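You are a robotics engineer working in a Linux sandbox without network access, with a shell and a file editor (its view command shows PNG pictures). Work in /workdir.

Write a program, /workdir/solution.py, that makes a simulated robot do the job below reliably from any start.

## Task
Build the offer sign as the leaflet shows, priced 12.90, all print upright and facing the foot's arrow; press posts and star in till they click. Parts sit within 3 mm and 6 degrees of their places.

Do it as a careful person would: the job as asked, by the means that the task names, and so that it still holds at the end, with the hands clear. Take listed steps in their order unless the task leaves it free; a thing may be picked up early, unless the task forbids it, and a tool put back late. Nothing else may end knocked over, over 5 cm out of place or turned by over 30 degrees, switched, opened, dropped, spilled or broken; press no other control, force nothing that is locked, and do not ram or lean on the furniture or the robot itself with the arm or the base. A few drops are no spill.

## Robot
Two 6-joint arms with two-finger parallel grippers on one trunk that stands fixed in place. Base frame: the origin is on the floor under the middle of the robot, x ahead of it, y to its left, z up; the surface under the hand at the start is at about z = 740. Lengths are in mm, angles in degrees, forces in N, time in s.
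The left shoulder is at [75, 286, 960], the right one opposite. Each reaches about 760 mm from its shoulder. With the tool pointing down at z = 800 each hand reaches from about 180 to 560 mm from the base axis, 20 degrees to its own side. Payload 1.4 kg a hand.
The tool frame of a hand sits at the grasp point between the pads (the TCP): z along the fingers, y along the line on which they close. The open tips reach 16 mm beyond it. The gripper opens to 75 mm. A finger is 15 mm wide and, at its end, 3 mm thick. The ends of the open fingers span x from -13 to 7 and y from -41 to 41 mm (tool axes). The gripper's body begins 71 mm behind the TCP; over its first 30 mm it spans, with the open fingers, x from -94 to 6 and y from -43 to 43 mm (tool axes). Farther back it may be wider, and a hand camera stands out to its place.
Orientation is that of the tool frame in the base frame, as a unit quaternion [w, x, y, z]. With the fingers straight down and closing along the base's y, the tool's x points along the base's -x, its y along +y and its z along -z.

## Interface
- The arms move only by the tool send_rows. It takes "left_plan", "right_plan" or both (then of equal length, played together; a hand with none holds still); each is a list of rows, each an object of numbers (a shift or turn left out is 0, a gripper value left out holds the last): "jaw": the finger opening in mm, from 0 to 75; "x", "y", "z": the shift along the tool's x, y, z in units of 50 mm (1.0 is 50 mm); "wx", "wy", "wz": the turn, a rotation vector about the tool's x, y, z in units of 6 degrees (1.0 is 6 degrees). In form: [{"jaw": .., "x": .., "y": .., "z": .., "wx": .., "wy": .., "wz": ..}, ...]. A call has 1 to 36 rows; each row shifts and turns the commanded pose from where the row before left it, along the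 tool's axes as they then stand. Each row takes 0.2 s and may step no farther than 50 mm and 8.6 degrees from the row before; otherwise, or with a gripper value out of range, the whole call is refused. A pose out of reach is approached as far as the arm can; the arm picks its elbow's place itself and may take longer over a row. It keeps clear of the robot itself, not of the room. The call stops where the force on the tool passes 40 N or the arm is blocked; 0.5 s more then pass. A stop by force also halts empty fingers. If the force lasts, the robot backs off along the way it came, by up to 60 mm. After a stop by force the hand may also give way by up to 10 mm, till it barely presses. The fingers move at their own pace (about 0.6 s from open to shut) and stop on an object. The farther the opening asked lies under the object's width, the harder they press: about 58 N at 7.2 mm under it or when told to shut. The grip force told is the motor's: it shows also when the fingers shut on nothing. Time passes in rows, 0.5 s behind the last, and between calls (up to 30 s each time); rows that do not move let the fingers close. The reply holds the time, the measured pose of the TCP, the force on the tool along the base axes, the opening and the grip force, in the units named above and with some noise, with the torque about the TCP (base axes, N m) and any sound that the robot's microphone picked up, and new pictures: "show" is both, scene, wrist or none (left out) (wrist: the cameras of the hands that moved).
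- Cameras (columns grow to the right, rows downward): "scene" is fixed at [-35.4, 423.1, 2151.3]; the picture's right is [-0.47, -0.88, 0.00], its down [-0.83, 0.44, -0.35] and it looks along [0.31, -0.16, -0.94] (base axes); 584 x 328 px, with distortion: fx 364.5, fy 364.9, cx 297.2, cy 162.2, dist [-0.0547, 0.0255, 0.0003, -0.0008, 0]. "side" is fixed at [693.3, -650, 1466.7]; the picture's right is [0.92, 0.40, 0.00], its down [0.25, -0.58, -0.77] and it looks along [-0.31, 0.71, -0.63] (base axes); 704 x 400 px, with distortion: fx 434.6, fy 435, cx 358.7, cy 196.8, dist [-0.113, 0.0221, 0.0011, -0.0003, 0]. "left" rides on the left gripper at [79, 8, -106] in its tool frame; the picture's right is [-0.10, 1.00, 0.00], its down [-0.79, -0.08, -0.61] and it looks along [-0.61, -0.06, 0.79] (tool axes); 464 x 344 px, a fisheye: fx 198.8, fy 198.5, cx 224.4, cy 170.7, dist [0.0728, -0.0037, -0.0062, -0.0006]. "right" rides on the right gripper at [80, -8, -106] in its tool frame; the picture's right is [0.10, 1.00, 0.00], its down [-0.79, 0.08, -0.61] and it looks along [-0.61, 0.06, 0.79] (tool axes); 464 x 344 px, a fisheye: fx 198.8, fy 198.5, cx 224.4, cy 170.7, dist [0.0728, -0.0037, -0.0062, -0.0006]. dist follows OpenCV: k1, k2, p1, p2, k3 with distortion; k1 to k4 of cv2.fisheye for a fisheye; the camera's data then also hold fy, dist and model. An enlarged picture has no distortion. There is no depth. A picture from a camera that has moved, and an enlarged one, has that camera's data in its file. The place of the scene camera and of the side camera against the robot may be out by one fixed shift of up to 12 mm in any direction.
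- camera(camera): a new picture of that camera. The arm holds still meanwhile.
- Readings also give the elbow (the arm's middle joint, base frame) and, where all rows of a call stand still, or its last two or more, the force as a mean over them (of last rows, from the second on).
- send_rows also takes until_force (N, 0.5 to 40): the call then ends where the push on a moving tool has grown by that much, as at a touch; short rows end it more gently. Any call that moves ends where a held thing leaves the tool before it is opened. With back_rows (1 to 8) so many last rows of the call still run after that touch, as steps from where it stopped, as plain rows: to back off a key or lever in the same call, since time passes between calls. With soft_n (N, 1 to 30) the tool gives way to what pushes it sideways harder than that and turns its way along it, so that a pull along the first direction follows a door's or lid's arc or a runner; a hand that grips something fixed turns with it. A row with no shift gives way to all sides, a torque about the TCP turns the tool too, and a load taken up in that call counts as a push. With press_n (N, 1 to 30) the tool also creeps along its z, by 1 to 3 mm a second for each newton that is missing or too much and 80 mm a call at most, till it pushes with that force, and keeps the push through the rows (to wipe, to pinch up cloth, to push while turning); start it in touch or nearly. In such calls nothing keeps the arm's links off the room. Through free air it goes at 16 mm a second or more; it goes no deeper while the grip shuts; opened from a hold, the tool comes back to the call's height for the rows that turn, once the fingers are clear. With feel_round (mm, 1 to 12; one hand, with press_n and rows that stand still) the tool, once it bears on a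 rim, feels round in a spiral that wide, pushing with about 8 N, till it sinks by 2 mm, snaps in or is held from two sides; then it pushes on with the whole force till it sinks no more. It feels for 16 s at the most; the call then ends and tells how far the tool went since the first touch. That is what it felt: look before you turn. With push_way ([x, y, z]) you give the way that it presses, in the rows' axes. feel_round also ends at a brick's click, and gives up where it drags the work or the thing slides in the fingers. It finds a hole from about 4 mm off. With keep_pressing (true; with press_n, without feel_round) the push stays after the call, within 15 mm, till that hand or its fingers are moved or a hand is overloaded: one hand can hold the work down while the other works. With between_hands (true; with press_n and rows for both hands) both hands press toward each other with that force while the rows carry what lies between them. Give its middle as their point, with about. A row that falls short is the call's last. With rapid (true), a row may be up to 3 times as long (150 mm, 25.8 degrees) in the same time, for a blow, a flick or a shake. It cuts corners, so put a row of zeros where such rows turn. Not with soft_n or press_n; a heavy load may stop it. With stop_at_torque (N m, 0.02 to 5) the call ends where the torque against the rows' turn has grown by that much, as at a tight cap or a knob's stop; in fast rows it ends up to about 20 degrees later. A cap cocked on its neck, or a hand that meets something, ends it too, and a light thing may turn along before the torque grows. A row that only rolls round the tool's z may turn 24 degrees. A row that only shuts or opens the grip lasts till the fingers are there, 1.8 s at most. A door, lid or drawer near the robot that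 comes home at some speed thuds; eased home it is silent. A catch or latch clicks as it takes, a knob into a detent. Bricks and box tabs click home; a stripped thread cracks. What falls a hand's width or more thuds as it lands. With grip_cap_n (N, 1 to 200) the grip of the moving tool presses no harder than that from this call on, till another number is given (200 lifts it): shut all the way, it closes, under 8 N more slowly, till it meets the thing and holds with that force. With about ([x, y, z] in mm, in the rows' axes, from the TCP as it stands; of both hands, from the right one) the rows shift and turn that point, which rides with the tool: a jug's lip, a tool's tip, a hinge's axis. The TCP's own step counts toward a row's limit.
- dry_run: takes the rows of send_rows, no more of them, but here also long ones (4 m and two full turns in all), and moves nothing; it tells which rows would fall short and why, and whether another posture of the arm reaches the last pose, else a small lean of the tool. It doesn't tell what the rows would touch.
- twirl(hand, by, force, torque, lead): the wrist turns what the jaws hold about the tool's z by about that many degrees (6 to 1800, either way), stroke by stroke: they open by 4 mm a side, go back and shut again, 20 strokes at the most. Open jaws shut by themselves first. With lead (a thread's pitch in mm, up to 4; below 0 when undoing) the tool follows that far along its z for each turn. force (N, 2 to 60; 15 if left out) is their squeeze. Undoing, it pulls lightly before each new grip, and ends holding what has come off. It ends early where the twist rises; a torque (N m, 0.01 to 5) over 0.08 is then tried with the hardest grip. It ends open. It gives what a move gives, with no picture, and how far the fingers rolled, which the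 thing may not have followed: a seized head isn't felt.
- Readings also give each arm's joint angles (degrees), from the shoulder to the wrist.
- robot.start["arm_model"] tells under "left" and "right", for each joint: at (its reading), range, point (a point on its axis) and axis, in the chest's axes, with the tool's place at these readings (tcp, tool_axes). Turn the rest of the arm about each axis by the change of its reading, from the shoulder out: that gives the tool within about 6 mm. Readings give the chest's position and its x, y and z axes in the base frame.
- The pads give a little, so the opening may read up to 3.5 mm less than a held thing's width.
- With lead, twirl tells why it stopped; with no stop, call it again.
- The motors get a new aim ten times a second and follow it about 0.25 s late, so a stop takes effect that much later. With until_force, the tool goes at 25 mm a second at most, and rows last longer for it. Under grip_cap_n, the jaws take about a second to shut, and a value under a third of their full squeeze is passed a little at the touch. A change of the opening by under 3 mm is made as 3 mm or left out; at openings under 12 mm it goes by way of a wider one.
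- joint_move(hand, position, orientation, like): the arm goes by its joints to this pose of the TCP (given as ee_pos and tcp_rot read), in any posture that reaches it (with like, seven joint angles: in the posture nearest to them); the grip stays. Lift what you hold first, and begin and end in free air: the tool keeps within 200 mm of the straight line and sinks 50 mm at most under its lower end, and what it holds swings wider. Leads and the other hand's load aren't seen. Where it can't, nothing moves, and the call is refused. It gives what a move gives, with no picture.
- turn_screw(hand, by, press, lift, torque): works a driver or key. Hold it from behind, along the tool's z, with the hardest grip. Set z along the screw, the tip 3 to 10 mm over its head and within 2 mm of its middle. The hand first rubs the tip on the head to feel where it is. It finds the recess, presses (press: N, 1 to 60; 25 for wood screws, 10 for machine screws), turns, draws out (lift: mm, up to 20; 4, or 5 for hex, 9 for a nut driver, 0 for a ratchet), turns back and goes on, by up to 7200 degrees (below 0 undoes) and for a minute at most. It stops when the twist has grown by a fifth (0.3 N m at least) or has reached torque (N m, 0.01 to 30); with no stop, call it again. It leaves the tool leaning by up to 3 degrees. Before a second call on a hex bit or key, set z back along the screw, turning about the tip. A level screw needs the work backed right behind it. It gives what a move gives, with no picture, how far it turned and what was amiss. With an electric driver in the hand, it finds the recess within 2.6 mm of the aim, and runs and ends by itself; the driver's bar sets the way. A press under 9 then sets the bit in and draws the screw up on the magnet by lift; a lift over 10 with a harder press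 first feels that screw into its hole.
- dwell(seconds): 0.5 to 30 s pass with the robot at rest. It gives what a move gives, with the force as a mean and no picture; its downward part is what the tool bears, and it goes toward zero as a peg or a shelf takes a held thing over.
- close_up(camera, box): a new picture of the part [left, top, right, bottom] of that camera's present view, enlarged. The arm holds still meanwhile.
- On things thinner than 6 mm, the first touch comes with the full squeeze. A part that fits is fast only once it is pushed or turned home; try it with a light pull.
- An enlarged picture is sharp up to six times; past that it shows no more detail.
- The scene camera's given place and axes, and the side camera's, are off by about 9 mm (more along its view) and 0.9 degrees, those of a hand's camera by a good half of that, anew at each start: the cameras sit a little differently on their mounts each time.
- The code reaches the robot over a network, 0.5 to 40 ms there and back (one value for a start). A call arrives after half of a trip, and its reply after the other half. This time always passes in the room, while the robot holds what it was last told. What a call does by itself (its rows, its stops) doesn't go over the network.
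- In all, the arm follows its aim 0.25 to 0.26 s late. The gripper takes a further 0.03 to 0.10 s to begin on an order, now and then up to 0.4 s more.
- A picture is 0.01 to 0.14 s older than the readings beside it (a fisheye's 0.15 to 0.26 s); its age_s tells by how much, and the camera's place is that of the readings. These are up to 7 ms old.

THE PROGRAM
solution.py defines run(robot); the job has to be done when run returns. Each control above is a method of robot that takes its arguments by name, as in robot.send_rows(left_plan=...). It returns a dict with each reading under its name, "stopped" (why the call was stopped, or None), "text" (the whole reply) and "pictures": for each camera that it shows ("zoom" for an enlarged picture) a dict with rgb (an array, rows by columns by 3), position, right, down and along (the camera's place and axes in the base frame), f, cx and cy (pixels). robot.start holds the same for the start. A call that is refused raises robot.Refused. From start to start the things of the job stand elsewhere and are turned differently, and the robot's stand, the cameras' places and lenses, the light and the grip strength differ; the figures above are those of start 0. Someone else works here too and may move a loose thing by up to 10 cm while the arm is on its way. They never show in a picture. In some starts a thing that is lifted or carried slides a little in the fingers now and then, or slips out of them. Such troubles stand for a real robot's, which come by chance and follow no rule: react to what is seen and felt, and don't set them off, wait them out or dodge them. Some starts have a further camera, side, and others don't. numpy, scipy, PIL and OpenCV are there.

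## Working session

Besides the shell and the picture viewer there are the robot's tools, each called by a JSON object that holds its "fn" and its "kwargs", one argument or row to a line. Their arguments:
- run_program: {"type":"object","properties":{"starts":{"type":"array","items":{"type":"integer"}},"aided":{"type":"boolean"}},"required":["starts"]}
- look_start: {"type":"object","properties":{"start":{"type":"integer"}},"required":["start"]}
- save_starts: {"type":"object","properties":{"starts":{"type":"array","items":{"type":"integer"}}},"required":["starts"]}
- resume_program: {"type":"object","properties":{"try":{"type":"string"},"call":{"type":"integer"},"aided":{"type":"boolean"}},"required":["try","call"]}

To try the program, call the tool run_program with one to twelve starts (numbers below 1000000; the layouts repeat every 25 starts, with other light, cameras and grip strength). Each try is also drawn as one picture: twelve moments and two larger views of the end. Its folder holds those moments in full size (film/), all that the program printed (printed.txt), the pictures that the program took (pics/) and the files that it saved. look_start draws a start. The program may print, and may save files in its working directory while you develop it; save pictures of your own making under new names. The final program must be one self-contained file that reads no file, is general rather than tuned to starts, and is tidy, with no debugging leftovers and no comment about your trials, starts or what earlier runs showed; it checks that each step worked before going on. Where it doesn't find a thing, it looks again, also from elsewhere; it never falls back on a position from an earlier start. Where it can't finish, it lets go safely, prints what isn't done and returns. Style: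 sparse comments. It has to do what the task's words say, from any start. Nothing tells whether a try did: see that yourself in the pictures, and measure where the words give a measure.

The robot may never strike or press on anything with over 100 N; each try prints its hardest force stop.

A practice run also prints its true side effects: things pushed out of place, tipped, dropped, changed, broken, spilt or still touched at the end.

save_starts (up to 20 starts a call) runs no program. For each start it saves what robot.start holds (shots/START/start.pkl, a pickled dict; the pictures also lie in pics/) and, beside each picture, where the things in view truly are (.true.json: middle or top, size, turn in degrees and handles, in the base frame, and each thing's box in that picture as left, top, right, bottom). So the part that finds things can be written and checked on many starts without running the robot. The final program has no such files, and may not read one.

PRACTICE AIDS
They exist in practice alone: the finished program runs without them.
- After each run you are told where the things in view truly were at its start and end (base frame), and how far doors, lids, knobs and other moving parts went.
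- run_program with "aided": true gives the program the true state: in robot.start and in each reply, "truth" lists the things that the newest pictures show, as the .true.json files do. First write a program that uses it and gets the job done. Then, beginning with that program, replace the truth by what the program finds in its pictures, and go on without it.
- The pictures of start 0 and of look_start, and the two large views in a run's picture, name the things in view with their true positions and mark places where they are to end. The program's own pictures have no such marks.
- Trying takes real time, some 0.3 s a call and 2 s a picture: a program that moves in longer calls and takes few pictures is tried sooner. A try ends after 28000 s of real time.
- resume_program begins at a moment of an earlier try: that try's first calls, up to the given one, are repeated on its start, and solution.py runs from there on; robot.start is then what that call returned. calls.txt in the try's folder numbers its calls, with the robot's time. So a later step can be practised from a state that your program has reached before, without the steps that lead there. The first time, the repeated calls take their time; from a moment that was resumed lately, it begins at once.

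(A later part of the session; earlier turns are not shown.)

```bash
cd /workdir; cat src/g_plan.py | head -330
```

```text
# ---------------------------------------------------------------- how to take each part and bring it to its seat

PAD = np.array([-1.0, 0, 8])
SPARE = 18


def grips(xs, zs, pitches, yaws=(0, 180)):
    """Hand poses, in a part's axes, that bring the middle of the pads to these places."""
    return many(lambda x, z, pitch, yaw: tool((x, 0, z), yaw, pitch) @ shift(*-PAD), xs, zs, pitches, yaws)


def edge_grips(xs, z):
    """Those that close on a part's top and bottom."""
    return shift(z=z) @ turn(x=90) @ grips(xs, [0], ACROSS + 90)


def width_in(grip, size):
    return float(np.round(np.abs(grip[:3, 1]) @ size))


def turns(shape, *vectors):
    return [turn(*v, about=middle_of(shape)) for v in ((0, 0, 0), *vectors)]


class Kind(NamedTuple):
    grips: np.ndarray  # those that it can be put in with
    spare: np.ndarray  # others, for a part that has fallen
    turns: list  # that leave its outline much the same
    size: tuple  # between the pads, along each axis
    end: tuple  # half sizes of the end that enters
    lean: tuple  # how far one corner of that end is dipped to lead the way, along x and y
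    aside: tuple  # how far from the walls that corner is set down
    rolls: tuple  # how far askew the fingers may take it, if it stands out of reach otherwise
    weight: float
    clicks: bool = False


ROLLS, YAWS, FLIPS = (0, -3, 3, -6, 6, -9, 9, -13, 13), (0, 90, 180, 270), 180 * np.eye(3)
ACROSS, BELOW = np.r_[-120:-59:15, 60:121:15], (150, 180, 210)
POST_KIND = Kind(
    grips([0], (70, 95, 120, 145, 172), (0, 15, 30, 45, 58, 70, 82), YAWS),
    grips([0], (45, 70, 95, 120, 145), np.r_[-135:-44:15, 90:136:15], YAWS),
    turns(POST, FLIPS[0], (0, 0, 90), (127.279, 127.279, 0)), (24, 18, 0), (12, 9), (6, 8), (4, 4), (0,), 1.6, True)
SLAT_KIND = Kind(
    grips((-60, -50, -40, -20, 0, 20, 40, 50, 60), [32], range(-40, 41, 10)),
    np.r_[edge_grips((-60, 0, 60), 21), grips((-60, 0, 60), [10], BELOW), grips((-88, 88), [21], ACROSS)],
    turns(NAME, *FLIPS), (0, 5, 42), (99.5, 0), (2.5, 0), (2.5, 0), ROLLS, 0.5)
CASSETTE_KIND = SLAT_KIND._replace(
    grips=np.r_[grips(range(-10, 31, 5), [14], range(-15, 16, 5), [180]), grips(range(-30, 11, 5), [14], range(-15, 16, 5), [0])],
    spare=np.r_[edge_grips(POCKETS, 11), grips((-45, 45), [10], BELOW)], turns=turns(CASSETTE, FLIPS[2]), size=(0, 18, 22), weight=0.9)
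TILE_KIND = Kind(
    grips((-7, 0, 7), [58.5], (-35, -25, -12, 0, 12, 20, 25, 32)),
    np.r_[grips([0], (10, 32, 54), ACROSS, (90, 270)), grips([0], [5.5], BELOW), grips((-11, 11), (12, 52), ACROSS)],
    turns(TILE, *FLIPS), (38, 5, 0), (19, 2.5), (3, 12), (2.6, 2.6), ROLLS, 0.1)
RAIL_KIND = Kind(
    grips((-30, 0, 30), [12.5], range(-30, 31, 10)),
    np.r_[edge_grips((-70, -35, 0, 35, 70), 9), grips((-60, 0, 60), [6], BELOW), grips((-60, 60), [12.5], (-30, 0, 30))],
    turns(RAIL, (90, 0, 0), FLIPS[0], (-90, 0, 0)), (0, 22, 18), (0, 0), (0, 0), (0, 0), range(-28, 29, 4), 1.0)
STAR_KIND = Kind(
    grips([0], (52, 64), range(-60, 61, 10)),
    np.r_[grips([0], [7], ACROSS, (90, 270)), grips([0], [8], BELOW), grips((-20, 20), [STAR_MIDDLE], ACROSS)],
    turns(STAR), (30, 5, 0), (15, 2.5), (5, 12), (4, 2.6), ROLLS, 0.2, True)


def pinches(shape, grip):
    """Whether the ends of the pads still lie on a part."""
    P = apply(grip, [(x, 0, z) for x in (-6, -1, 4) for z in (13.2, 8)])
    return box_gap(P, np.eye(4), [(middle, half + 15 * np.abs(grip[:3, 1])) for middle, half in shape.boxes]).min() < 0


def leaned(kind, corner, height, aside=1.0, lean=1.0):
    """A part's pose over the mouth that it enters, with the leading corner at this height."""
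    (x, y), (along, across) = corner * kind.aside * aside, corner * kind.lean * lean
    return shift(-x, -y, height) @ turn(-across, along, about=np.r_[corner * kind.end, 0])


def ease(degrees):
    """The worth of being this far from the joints' limits."""
    return np.where(degrees < -1, -np.inf, np.minimum(degrees, 14) / 2 - 1.5 * np.maximum(4 - degrees, 0))


def leeway(gap):
    """The worth of a gap round the hand."""
    return np.where(gap < 1, -np.inf, np.minimum(gap, 10) / 2 - np.maximum(4 - gap, 0))


def backed(G, distance, along_fingers):
    return G @ shift(z=-distance) if along_fingers else shift(z=distance) @ G


def clear_of(thing, G, least, along_fingers):
    """The hand backed from G till the thing is no longer between its fingers."""
    poses = np.array([backed(G, distance, along_fingers) for distance in range(least, 130, 10)])
    return poses[np.argmax(np.r_[hand_gaps(poses[:-1], 0, [thing]) > 8, True])]


def hidden(M, kind, G, things):
    """The share of a part's end that these things hide from the camera of the hand at G."""
    eye = apply(G, (80, 0, -106))
    d = apply(M, [(x * kind.end[0], y, z) for x in (-0.8, 0, 0.8) for y in (-4, 4) for z in (8, 20)]) - eye
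    length = np.linalg.norm(d, axis=1)
    return np.mean(cast(eye, d / length[:, None], things)[0] < length - 12)


class Way(NamedTuple):
    merit: float
    arm: Arm
    index: int  # of the grip
    take: np.ndarray  # the hand in the part's axes as it takes it
    grip: np.ndarray  # and as it holds it
    seat: np.ndarray  # the part in the foot's axes
    corner: np.ndarray
    short: float  # how far over the seat the hand has to stop


class Step:
    """One part's place in the sign, and every way in which a hand can put it there."""

    def __init__(self, part, kind, seats, mouth, built, mark=None):
        self.part, self.kind, self.depth, self.built, self.mark = part, kind, mouth - seats[0][2, 3], built, mark
        self.sideways, self.way, self.entered, self.done = kind is POST_KIND, None, False, False
        self.misses = self.pressed = 0
        corners = np.array(list(itertools.product(*[(-1.0, 1.0) if lean else (0.0,) for lean in kind.lean])))
        self.lane = [(0, 40 if kind.clicks else 25)]
        if kind is TILE_KIND:  # it comes down clear of its neighbour, and leads with the corner by the ear or the decimal point
            x = seats[0][0, 3]
            corners = corners[corners[:, 0] == np.sign(x) * np.sign(abs(x) - 45)]
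            self.lane = [(-np.sign(x) * 6, height) for height in (62, 24)]
        alone = [Frame('part', flat(0, 0, 0, TABLE + 300), part.shape)]
        heights = np.r_[0:60:3, 60:self.depth:10]
        self.rows, self.keys, self.values = [], [], []
        for index, grip in enumerate(kind.grips):
            width = width_in(grip, kind.size)
            own = hand_gaps(alone[0].pose @ grip, width + 12, alone, 12.5)
            for seat in seats if own >= 2 else ():
                S = flat(0, 0, 0) @ seat
                others = [f for f in built if f.shape is not part.shape or norm((f.pose - S)[:3, 3]) > 1]
                lowered = many(lambda z: S @ shift(z=z) @ grip, heights[heights <= self.depth])
                down = np.minimum(hand_gaps(lowered, width + 12, others), hand_gaps(lowered, width, others))
                first = np.flatnonzero(np.r_[True, down < min(down[-1], 4)])[-1]
                if down[-1] < 1 or heights[first] > (54 if self.depth > 100 else 0):
                    continue
                for corner in corners:
                    keys = np.array([S @ shift(x, 0, self.depth) @ leaned(kind, corner, z) @ grip for x, z in (self.lane[0], (0, -3))]
                                    + [S @ shift(z=heights[first]) @ grip])
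                    gap = min(hand_gaps(keys, width, others).min(), down[first:].min(), own + 2)
                    self.rows.append((index, seat, corner, heights[first]))
                    self.keys.append(shift(z=-TABLE) @ keys)
                    self.values.append(leeway(gap) - (heights[first] / 19) ** 2 - 8 * hidden(keys[1] @ inv(grip), kind, keys[1], others))
        self.keys, self.allowed = np.array(self.keys), np.ones(len(self.rows), bool)
        self.indices, self.seats = (np.array([row[k] for row in self.rows]) for k in (0, 1))
        pads, pitches = spread(kind.grips, PAD[None])[:, 0], np.arccos(-kind.grips[:, 2, 2]) / DEG
        self.values = self.values - (0.03 * pitches + 0.03 * np.abs(pads[:, 0]) + 0.03 * pads[:, 2])[self.indices]
        wrists = spread(kind.grips, np.array([(-44.0, 0, -240)]))[:, 0]
        self.feeble = kind.clicks & (np.linalg.norm((wrists - pads)[:, :2], axis=1) > 100)  # the wrist gives before it clicks

    def corner(self):
        """The part's corner that leads the way."""
        return np.r_[self.way.corner * self.kind.end, 0]

    def takes(self, cell, arm, things):
        """For each grip, how well this arm can take the part where it stands, and the hand's pose for it."""
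        kind, here, worth = self.kind, self.part.pose, np.full(len(self.kind.grips), -np.inf)
        if self.part.parent in cell.hands():
            worth[self.way.index:self.way.index + 1] = 12 if arm.held is self.part else -np.inf
            return worth, kind.grips
        rolls = np.array([0] if self.entered else kind.rolls)
        takes = np.array([[turn(x=roll, about=apply(grip, PAD)) @ grip for roll in rolls] for grip in kind.grips])
        G = here @ takes
        q = arm.posture(np.stack([G, backed(G, 40, self.sideways), shift(z=25) @ G], axis=2))
        merit = ease(room(q).min(-1) + 3) - (0.15 * abs(rolls) if kind is RAIL_KIND else 0.5 * abs(rolls) + 0.05 * rolls ** 2)
        best = merit.argmax(1)
        for k in np.unique(self.indices):
            for r in np.argsort(-merit[k])[:5]:
                if merit[k, r] + 5 > worth[k]:
                    gap = cell.clearance(arm, q[k, r], width_in(kind.grips[k], kind.size) + SPARE, things=things, alone=True).min()
                    if merit[k, r] + leeway(gap) > worth[k]:
                        worth[k], best[k] = merit[k, r] + leeway(gap), r
        return worth - self.feeble * (15 if self.entered else 2), takes[np.arange(len(best)), best]

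    def merits(self, arm, taking, feet):
        """For each pose of the foot, the merit of each row."""
        static = self.values + taking[self.indices]
        merits, rows = np.full((len(feet), len(static)), -np.inf), np.flatnonzero(np.isfinite(static) & self.allowed)
        for k in range(0, len(feet) if len(rows) else 0, 100):
            q = arm.posture(feet[k:k + 100, None, None] @ self.keys[rows][:, 2 * self.entered::2])
            merits[k:k + 100, rows] = static[rows] + ease(room(q).min(-1))
        return merits

    def best(self, cell, foot, offers, things, crowded=False):
        """The best way that is also clear of these things, given each arm's takes; or None.

        crowded: the takes have yet to be checked against the sign."""
        best = None
        into_sign = flat(0, 0, 0) @ inv(foot)
        for arm, (taking, takes) in offers.items():
            taking, k = taking.copy(), np.flatnonzero(np.isfinite(taking))
            if crowded and len(k) and norm((self.part.pose - foot)[:2, 3]) < 450:
                P, r = arm.balls(arm.posture(self.part.pose @ takes[k]), 40)
                taking[k] += leeway(gaps(apply(into_sign, P), r, self.built, 30, 0) / 2.5) - 5
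            merits = self.merits(arm, taking, foot[None])[0]
            for k in np.argsort(-merits)[:40]:
                if merits[k] + 5 > (best.merit if best else -np.inf):
                    index, seat, corner, short = self.rows[k]
                    q = arm.posture(foot @ self.keys[k][2 * self.entered:])
                    P, r = arm.balls(q)
                    links = gaps(apply(into_sign, P[:, r > 35]), r[r > 35], self.built)
                    merit = merits[k] + leeway(min(cell.clearance(arm, q, 30, things=things, alone=True).min() / 2.5, links.min()))
                    if merit > (best.merit if best else -np.inf):
                        best = Way(merit, arm, index, takes[index], self.kind.grips[index], seat, corner, short)
        return best


class Relay:
    """Every grip on a step's part, and the ways from one to another by passing it between the hands."""

    def __init__(self, cell, step):
        self.cell, self.step, kind = cell, step, step.kind
        self.holds = np.r_[kind.grips, kind.spare]
        self.widths = np.array([width_in(hold, kind.size) for hold in self.holds])
        alone = Frame('part', shift(z=2000), step.part.shape)
        own = np.array([hand_gaps(alone.pose @ hold, width + SPARE, [alone]) for hold, width in zip(self.holds, self.widths)])
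        off_middle = np.linalg.norm(spread(self.holds, PAD[None])[:, 0] - middle_of(alone.shape), axis=1)
        self.sound = leeway(2 * own) - 5 - 0.03 * kind.weight * off_middle
        balls = [hand_beads(width + SPARE)[::4] for width in self.widths]
        self.balls = [np.c_[apply(hold, b[:, :3]), b[:, 3]] for hold, b in zip(self.holds, balls)]
        self.all_balls, self.starts = np.concatenate(self.balls), np.cumsum([0] + [len(b) for b in balls[:-1]])
        passes = np.array([self.passes(b) for b in self.balls])
        things = cell.without(step.part, *cell.family(cell.foot))
        direct = {arm: np.full(len(self.holds), -np.inf) for arm in cell.arms}
        for arm, k in itertools.product(cell.arms, np.unique(step.indices)):
            taking = np.where(np.arange(len(kind.grips)) == k, 12, -np.inf)
            way = step.best(cell, cell.foot.pose, {arm: (taking, kind.grips)}, things)
            direct[arm][k] = way.merit if way else -np.inf
        self.direct = self.values = direct
        for _ in range(3):
            self.values = {arm: np.maximum(direct[arm], (passes + self.values[cell.other(arm)]).max(1) - 25) for arm in cell.arms}

    def passes(self, balls):
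        """The worth of each grip for one hand while the other fills these balls."""
        between = (cdist(balls[:, :3], self.all_balls[:, :3]) - balls[:, 3:]).min(0) - self.all_balls[:, 3]
        return 2 * leeway((np.minimum.reduceat(between, self.starts) - 10) / 2.5) - 10 + self.sound

    def nearest(self, hold):
        """The number of the grip that is most like this one, and how far off it is."""
        off = [norm(delta(known, hold)) for known in self.holds]
        return int(np.argmin(off)), min(off)

    def lift(self, arms):
        """The best way to take the part up from where it lies, or None."""
        cell, part, options = self.cell, self.step.part, []
        things = cell.without(part)
        for arm in arms:
            G = part.pose @ self.holds
            q = arm.posture(np.stack([G, G @ shift(z=-40), shift(z=25) @ G], axis=1))
            merit = ease(room(q).min(1) + 1) + self.sound + np.maximum(self.values[arm], -90) / 3 - 0.05 * np.arccos(-G[:, 2, 2]) / DEG
            for k in np.flatnonzero(np.isfinite(merit)):
                backs, opening = np.arange(0, 13.0), self.widths[k] + SPARE
                free = hand_gaps(many(lambda back: G[k] @ shift(z=-back), backs), opening, things) > -0.3
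                back = backs[free.argmax()]
                if free.any() and pinches(part.shape, self.holds[k] @ shift(z=-back)):
                    lifted = arm.posture(G[k] @ shift(z=-back - 6))
                    gap = cell.clearance(arm, np.r_[[lifted], q[k, 1:]], opening, things=things, alone=True).min()
                    take = self.holds[k] @ shift(z=2.5 - back if back else 0)  # down till the tips touch
                    options.append(Way(merit[k] + leeway(gap) - 0.3 * back, arm, k, take, take, None, None, 0))
        best = max(options, key=lambda way: way.merit, default=None)
        return best if best and np.isfinite(best.merit) else None

    def meeting(self, giver):
        """The giver's posture and the other hand's way for the best hand-over, or None."""
        cell, part, taker = self.cell, self.step.part, self.cell.other(giver)
        balls = hand_beads(round(giver.opening) + SPARE)
        balls = np.concatenate([np.c_[apply(inv(part.local) @ shift(z=-back), balls[:, :3]), balls[:, 3]] for back in (0, 25, 50)])
        value = self.passes(balls) + self.values[taker]
        ks, q = np.argsort(-value)[:40], cell.stations(giver)
        H = giver.links(q)[-1]
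        G = (H @ part.local)[:, None] @ self.holds[ks]
        Q = taker.posture(np.stack([G, G @ shift(z=-60)], axis=2))
        q = np.stack([q, giver.posture(H @ shift(z=-50))], axis=1)
        merit = value[ks] + ease(room(Q).min(-1) - 4) + (ease(room(q).min(-1) - 4) - 0.015 * (H[:, 2, 3] - TABLE))[:, None]
        best = (-np.inf, None, None)
        for i, j in zip(*np.unravel_index(np.argsort(-merit, axis=None)[:400], merit.shape)):
            if merit[i, j] + 10 > best[0]:
                (P, r), (S, s) = giver.balls(q[i], shoulder=True), taker.balls(Q[i, j], 40, shoulder=True)
                between = min(apart(P[:, r > 30], r[r > 30], S, s).min(), apart(S[:, s > 30], s[s > 30], P, r).min())
                gap = cell.clearance(taker, Q[i, j], 40, things=cell.without(part), alone=True).min()
                total = merit[i, j] + leeway(between / 4) + leeway(gap / 4)
                if total > best[0]:
                    best = total, q[i, 0], Way(total, taker, ks[j], self.holds[ks[j]], self.holds[ks[j]], None, None, 0)
        return best[1:] if best[2] else None


# ---------------------------------------------------------------- sliding the foot to where both arms can work on it

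SLIDING_FORCE = 11.5
SOLE = np.array(list(itertools.product(span(105, 5), span(30, 3), [0])))


class Handle(NamedTuple):
    thing: Frame
    grip: np.ndarray  # in that thing's axes
    on_foot: np.ndarray
    width: float
    sideways: bool
    worth: float


def handles(cell, foot, posts):
    """The grips by which the foot can be slid: on an empty socket, or low on one of these fast posts."""
    found, sign = [], cell.family(foot)[1:]
    for grip, roll in itertools.product(grips((-SOCKET_X, SOCKET_X), [22.5], (-12, 0, 12, 24, 35, 45, 53), (0, 90, 180, 270)), (0, -9, 9)):
        rolled = turn(*roll * cross(grip[:3, 1], EZ), about=apply(grip, PAD)) @ grip
        found.append(Handle(foot, rolled, rolled, width_in(grip, (36, 30)), False, 0.2 if roll else 1 + 0.1 * min(0.95, -grip[2, 2])))
    for post, grip in itertools.product(posts, grips([0], (55, 75), (45, 58, 70), (0, 90, 180, 270))):
        found.append(Handle(post, grip, inv(foot.pose) @ post.pose @ grip, width_in(grip, POST_KIND.size), True, 0.6))
    return [h for h in found if hand_gaps(np.array([backed(foot.pose @ h.on_foot, back, h.sideways) for back in (0, 20, 40)]),
                                          h.width + SPARE, sign).min() > 2]


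def footprint(shape):
    middle, half = shape.boxes[0]
    x, y = np.meshgrid(span(half[0], 2 + int(half[0] / 8)), span(half[1], 2 + int(half[1] / 8)))
    edge = (np.abs(x) == half[0]) | (np.abs(y) == half[1]) | (half[1] > 20) & (np.abs(x) % 40 < 8)
    return np.c_[x[edge], y[edge], np.zeros(edge.sum())]


def ground(things, table, overhang):
    """A map of the table that tells how far off the nearest of these things is, or the edge and an overhang."""
    P = np.c_[GRID.reshape(-1, 2), np.full(GRID[..., 0].size, TABLE + 9)]
    distances = [box_gap(P, t.pose, t.shape.boxes[:1]) for t in things if t.parent is None]
```

```bash
cd /workdir; sed -n 330,500p src/g_plan.py; cat src/h_job.py
```

```text
    distances = [box_gap(P, t.pose, t.shape.boxes[:1]) for t in things if t.parent is None]
    return np.min(distances + [inset(table, P) + overhang], axis=0).reshape(GRID.shape[:2])


def ground_gaps(poses, shape, distances):
    """The room round a thing that lies in each of these poses."""
    cells = np.rint((spread(poses, footprint(shape))[..., :2] - GRID[0, 0]) / CELL).astype(int)
    cells = np.clip(cells, 0, np.array(distances.shape) - 1)
    return distances[cells[..., 0], cells[..., 1]].min(-1)


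def flats(places):
    poses = spin(2, places[:, 2])
    poses[:, :2, 3], poses[:, 2, 3] = places[:, :2], TABLE
    return poses


def planar(M):
    return np.r_[M[:2, 3], yaw_of(M)]


def effort(a, b):
    return np.hypot(np.linalg.norm((a - b)[..., :2], axis=-1), 2.0 * wrap(a - b)[..., 2])


def slide(*places):
    """Poses along straight stretches between places on the table."""
    path = [places[0]]
    for goal in places[1:]:
        d = np.r_[(goal - path[-1])[:2], wrap(goal[2] - path[-1][2])]
        path += list(path[-1] + d * np.linspace(0, 1, int(effort(goal, path[-1]) / 8) + 2)[1:, None])
    return flats(np.array(path))


def sliding_strain(arm, q, F, onward):
    """The joints' lead that overcomes the foot's friction on its way from one pose to the next."""
    P = apply(F, SOLE)
    v = apply(onward, SOLE) - P
    forces = SLIDING_FORCE * v / (np.linalg.norm(v, axis=1)[:, None] + 1e-6) / len(P)
    return arm.strain(forces.sum(0), F[:3, 3], cross(P - F[:3, 3], forces).sum(0) / 1000, q)


def best_stroke(cell, path, handles, things):
    """The arm and handle that take the foot farthest along a path, and how far."""
    best = (0, None, None, 0)
    for arm, handle in itertools.product([arm for arm in cell.arms if not arm.held], handles):
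        q = arm.posture(np.r_[[backed(path[0] @ handle.on_foot, 40, handle.sideways)], path @ handle.on_foot])
        count, q = np.argmin(np.r_[room(q[1:]) > np.minimum(np.arange(len(path)), 3), False]) * (room(q[0]) > -4), q[1:]
        if count > 1 and count * handle.worth > best[0]:
            aims = q[:count - 1] + [sliding_strain(arm, *a) for a in zip(q[:count - 1], path, path[1:])]
            gap = cell.clearance(arm, q[:count], handle.width + 20, things=things, alone=True)
            free = (room(aims) > -5) & (gaps(*arm.balls(aims), [STAND], floor=0) > 0)
            count = np.argmin(np.r_[np.r_[True, free] & (gap > 6), False])
            if count > 1 and count * handle.worth > best[0]:
                best = (count * handle.worth, arm, handle, count)
    return best[1:]


def can_slide(cell, path, handles, things):
    for _ in range(5):
        count = best_stroke(cell, path, handles, things)[2]
        if count == len(path) or count < 4:
            return count == len(path)
        path = path[count - 2:]
    return False


class Floor:
    """The places that the foot can be slid to, the first being where it is, and the way to each."""

    def __init__(self, cell, handles, things):
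        start = planar(cell.foot.pose)
        self.distances = ground(things + [STAND], cell.table, 50)
        places = np.r_[[start], list(itertools.product(np.arange(260, 790, 17.5), np.arange(-300, 320, 17.5), range(0, 360, 10)))]
        gap = ground_gaps(flats(places), FOOT, self.distances)
        clear = gap > np.minimum(gap[0] - 4 + effort(places, start) / 16, 15)
        places, gap = places[clear], gap[clear]
        feet = flats(places)
        holds = sum(room(arm.posture(feet @ h.on_foot)) > 6 for arm in cell.arms if not arm.held for h in handles if h.worth > 0.5)
        toll = 1 + np.maximum(40 - gap, 0) / 20 + 3 / (holds + 0.1)
        tree = KDTree(np.c_[places[:, :2], feet[:, :2, 0] * 2 / DEG])
        graph = tree.sparse_distance_matrix(tree, 33, output_type='coo_matrix')
        graph.data *= toll[graph.col]
        self.places, self.gap = places, gap
        self.length, self.previous = dijkstra(graph.tocsr(), indices=0, return_predecessors=True)

    def path(self, goal):
        nodes, corners = [goal], [0]
        while nodes[0]:
            nodes.insert(0, self.previous[nodes[0]])
        while len(nodes) > 1:
            for k in range(len(nodes) - 1, 0, -1):
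                gap = ground_gaps(slide(*self.places[[nodes[0], nodes[k]]]), FOOT, self.distances)
                if gap.min() > min(self.gap[nodes[:k + 1]].min() - 3, 25):
                    break
            nodes = nodes[k:]
            corners.append(nodes[0])
        return slide(*self.places[corners])


def want(merit, enough):
    return np.clip(enough - merit, 0, 60) ** 2 / 6


class Outlook:
    """How hard the steps that are left would be with the foot at one place or another."""

    def __init__(self, cell, loose):
        self.cell, self.steps, self.known = cell, [step for step in cell.steps if not step.done], {}
        self.gone = cell.family(cell.foot) + loose
        self.posts, self.options = [step for step in self.steps if step.kind is POST_KIND], [None]
        if len(self.posts) == 2 and not self.posts[0].entered:
            parts = [step.part for step in self.posts]
            self.options = list(itertools.product([parts] if any(arm.held for arm in cell.arms) else [parts, parts[::-1]], (1, -1)))

    def share_out(self, option):
        """Settles which post comes first, and on which side."""
        for step, part, sign in zip(self.posts, option[0], (1, -1)) if option else ():
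            step.part, step.allowed = part, step.seats[:, 0, 3] * sign * option[1] > 0

    def offers(self, step):
        """Each arm's takes for a step, the things that are still in the way by then, and whether the sign may be."""
        if (step, step.part) not in self.known:
            things = self.cell.without(*self.gone, *[s.part for s in self.steps[:self.steps.index(step) + 1]])
            stays = step.part not in self.gone + [arm.held for arm in self.cell.arms]
            self.known[step, step.part] = {arm: step.takes(self.cell, arm, things) for arm in self.cell.arms}, things, stays
        return self.known[step, step.part]

    def rough(self, step, feet):
        return want(np.max([step.merits(arm, taking, feet).max(1) for arm, (taking, _) in self.offers(step)[0].items()], axis=0), 18)

    def exact(self, step, feet):
        ways = [step.best(self.cell, F, *self.offers(step)) for F in feet]
        return want(np.array([way.merit if way else -np.inf for way in ways]), 23)

    def total(self, rate, feet, loss):
        """Adds the steps' losses to those given, the next step's counting most; shares out the posts to suit the first place."""
        def add(loss, step):
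            alive = np.argsort(loss)[:min(np.sum(loss < loss.min() + 700), 600 if step.kind is POST_KIND else len(loss))]
            more = np.full(len(feet), np.inf)
            more[alive] = rate(step, feet[alive])
            return loss + (np.maximum(more, 4 * more - 300) if step is self.steps[0] else more)

        loss = functools.reduce(add, self.steps[len(self.posts):], loss)
        either = []
        for option in self.options:
            self.share_out(option)
            either.append(functools.reduce(add, self.posts, loss))
        self.share_out(self.options[np.argmin(either, axis=0)[0]])
        return np.min(either, axis=0)

    def better_path(self, handles, things):
        """The way to a place that is better for the foot by more than the trouble of getting there, or None."""
        floor = Floor(self.cell, handles, things)
        feet = flats(floor.places)
        gap = ground_gaps(feet, FOOT, ground(things, self.cell.table, 20))
        cost = 6 + 0.025 * floor.length + 0.05 * np.maximum(60 - gap, 0) + np.where((gap < 15) | (feet[:, 0, 3] > 560), np.inf, 0)
        loss, order = self.total(self.rough, feet, cost), []
        for k in np.argsort(loss)[:min(np.isfinite(loss).sum(), 2000)]:
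            if len(order) < 30 and np.all(effort(floor.places[order], floor.places[k]) > 24):
                order.append(k)
        order, cost[0] = [0] + order, 0
        for k in np.argsort(self.total(self.exact, feet[order], cost[order])):
            if order[k] == 0:
                return None
            path = floor.path(order[k])
            if can_slide(self.cell, path, handles, things):
                return path
# ---------------------------------------------------------------- keeping track of the things

PRICE = '1290'
NAME_Z, CASSETTE_Z, HEADER_Z, RAIL_Z = 34.0, 76.0, 152.0, SOCKET_FLOOR + POST_TOP
POCKET_FLOOR, SLOT_FLOOR = CASSETTE_Z + 8, RAIL_Z + 6
SURVEY = np.array([[-4, -9, 106, 63, 0, 0], [-30, 14, 72, 74, 14, 55], [-8, 3, 89, 72, -18, -58], [-36, 14, 80, 50, 0, -3]])
BANDS = ((-520, -60), (-150, 300), (200, 720))
UNKNOWN = Frame('unknown', shift(z=TABLE), Shape().block(180, 900, -600, 700, 0, 215))
LOOSE, SEATED = np.array([1, 1, 0, 0, 0, 0.3]), np.array([0.4, 0.4, 0.3, 0.8, 0.5, 0.4])
WOBBLE = np.array([0, 0, 0, 1.5, 0, 0])  # of a tile in its slot


class Stock(Cell):
    def __init__(self, robot):
        super().__init__(robot)
        self.leaflet, self.foot = Frame('leaflet', np.eye(4), LEAFLET), Frame('foot', np.eye(4), FOOT)
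        self.rail, self.cassette = Frame('top rail', np.eye(4), RAIL), Frame('price cassette', np.eye(4), CASSETTE)
        slats, tiles, posts = self.blocks = [Frame(name + ' block', np.eye(4), shape) for name, shape in
                                             (('slat', SLAT_BLOCK), ('tile', TILE_BLOCK), ('post', POST_BLOCK))]
        self.name, self.header, self.star = [Frame(name, shift(0, y, 8), shape, slats) for name, y, shape in
                                             (('name slat', 0, NAME), ('header slat', 55, HEADER), ('star', -55, STAR))]
        self.tiles = [Frame('tile', shift(x, y, 8), TILE, tiles) for y in (-32, 32) for x in (-70, 0, 70)]
        self.posts = [Frame('post', shift(x, 0, 8), POST, posts) for x in (-40, 40)]
        self.missing = [self.leaflet, self.foot, *self.blocks, self.rail, self.cassette,
                        self.name, self.header, self.star, *self.tiles, *self.posts]
        for part in self.missing[7:]:
            self.belief.loosen(part, SEATED)
        self.homes = {part: (part.parent, part.local) for part in self.missing[7:]}
        self.things, self.seats, self.steps, self.fallen = [UNKNOWN], {}, [], set()

    def overview(self):
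        for arm in self.arms:
            self.park(arm)
        return [self.picture(self, np.array(list(itertools.product((180, 880), band, (TABLE, TABLE + 60))))) for band in BANDS]

    def panorama(self, arm):
        return self.picture(arm, apply(arm.camera.pose, [(-110, -110, 100), (110, 30, 100)]))

    def search(self, views):
        """Looks in these views for the things that are missing."""
        plan = Plan(views, self.hands())
        for thing in [t for t in self.missing if t.parent is None]:
            family = [t for t in self.missing if thing in t.chain()]
            found = plan.find(family, [t for t in self.without(UNKNOWN) if t.parent is None])
            if found is not None:
                either_way = thing in (self.cassette, self.rail, *self.blocks[1:])
                thing.local = found @ turn(z=180) if either_way and found[0, 1] < 0 else found
                self.belief.loosen(thing, 40 * LOOSE, keep=0)
                self.things, self.missing = self.things + family, [t for t in self.missing if t not in family]
        if not self.missing:
            self.things = self.without(UNKNOWN)
        fit = self.fit([(view, self.without(UNKNOWN)) for view in views], tries=0)
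        fit.accept()
        trace(fit, 'search')

    def register(self, view, tries=1500):
        """Lets the known things in a view tell where its camera is."""
        fit = self.fit([(view, self.without(UNKNOWN))], tries)
        trace(fit, 'tour')
        fit.accept() if fit.support(*self.things) > 0.3 else fit.undo()
        return view

    def tour(self, arm):
        """Views of the table from a hand's camera in several postures, which also show where the hand truly is."""
        for q in SURVEY * arm.mirror:
            if self.route(arm, q):
                self.travel(arm, q)
                yield self.register(self.panorama(arm))
        self.park(arm)

    def seek(self, arm):
        for view in self.tour(arm):
            if self.missing:
                self.search([view])

    def survey(self):
        views = self.overview()
        self.search(views)
        for arm in self.arms:
            view = self.picture(arm, apply(arm.hand.pose, [(5, 62, -50), (5, -62, -50), (-30, 0, 35)]))
            fit = self.fit([(view, arm.fingers)], 1500)
            trace(fit, 'mount')
            fit.accept()
            self.seek(arm)
        if self.missing:
            raise Trouble('not found: ' + ', '.join(t.name for t in self.missing))
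        self.table = Plan(views, self.hands()).table()
        self.walls.local[:2, 3] = np.maximum(GRID[inset(self.table, GRID) > 0].max(0) - 10, self.walls.local[:2, 3])
        log('walls', self.walls.local[:2, 3])

    def take_stock(self):
        """Looks the table over, and searches anew for whatever has been moved."""
        views = self.overview()
        fit = self.fit([(view, self.things) for view in views], tries=0)
        trace(fit, 'stock')
        moved = [t for t in self.things if t.parent is None and fit.weakest(t) < 0.3 and fit.share([t]).sum() > 9]
        self.things, moved = self.without(*self.fallen.intersection(moved)), [t for t in moved if t not in self.fallen]
        if not moved:
            return fit.accept()
        fit.undo()
        before = {t: planar(t.pose) for t in moved}
        self.missing = [part for thing in moved for part in self.family(thing)]
        self.things = self.without(*self.missing) + [UNKNOWN]
        try:
            self.search(views)
            for arm in self.arms:
                if self.missing and not arm.held:
                    self.seek(arm)
        finally:
            log('stock', [(t.name, t in self.missing, planar(t.pose) - p) for t, p in before.items()])
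            self.fallen.update({self.rail, self.cassette}.intersection(self.missing))
            self.things, self.missing = self.without(UNKNOWN) + [t for t in self.missing if t not in self.fallen], []

    def read_tiles(self):
        """Which tile shows which figure."""
        block, figures = self.blocks[1], {}
        points = outline(*self.tiles)
        for way in ((0, -1, 1), (0.5, -1, 1.5), (-0.5, -1, 0.8)):
            for arm in sorted(self.arms, key=lambda arm: norm(arm.base[:3, 3] - block.pose[:3, 3])):
                if self.face(arm, points, [block.pose[:3, :3] @ way]):
                    view = self.picture(arm, points)
                    fit = self.fit([(view, self.family(block))])
                    trace(fit, 'tiles')
                    fit.accept()
                    figures.update({read_figure(view, tile.pose): tile for tile in self.tiles})
                    self.park(arm)
                    break
            if set(PRICE) <= set(figures):
                return figures
        raise Trouble('the figures of the price were not all found')

    def list_steps(self, figures):
        def both(x, z):
            return [shift(x, 0, z), shift(x, 0, z) @ turn(z=180)]

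        sockets = both(-SOCKET_X, SOCKET_FLOOR) + both(SOCKET_X, SOCKET_FLOOR)
        built = [Frame('foot', flat(0, 0, 0), FOOT)] + [Frame('post', flat(0, 0, 0) @ seat, POST) for seat in sockets[::2]]
        self.steps = [Step(post, POST_KIND, sockets, SOCKET_TOP, there) for post, there in zip(self.posts, (built[:1], built))]
        listed = [(self.name, SLAT_KIND, [shift(z=NAME_Z)], RAIL_Z, NAME_PRINT),
                  (self.cassette, CASSETTE_KIND, [shift(z=CASSETTE_Z)], RAIL_Z, CASSETTE_STRIPE),
                  *[(figures[PRICE[k]], TILE_KIND, [shift(POCKETS[k], 0, POCKET_FLOOR)], CASSETTE_Z + POCKET_TOP, FIGURES[PRICE[k]])
                    for k in (0, 3, 1, 2)],
                  (self.header, SLAT_KIND, [shift(z=HEADER_Z)], RAIL_Z, HEADER_PRINT),
                  (self.rail, RAIL_KIND, both(0, RAIL_Z), RAIL_Z + 12, RAIL_SLOT),
                  (self.star, STAR_KIND, [shift(z=SLOT_FLOOR)], RAIL_Z + 18, None)]
        for part, kind, seats, mouth, mark in listed:
            self.steps.append(Step(part, kind, seats, mouth, built, mark))
            built = built + [Frame(part.name, flat(0, 0, 0) @ seats[0], part.shape)]
```

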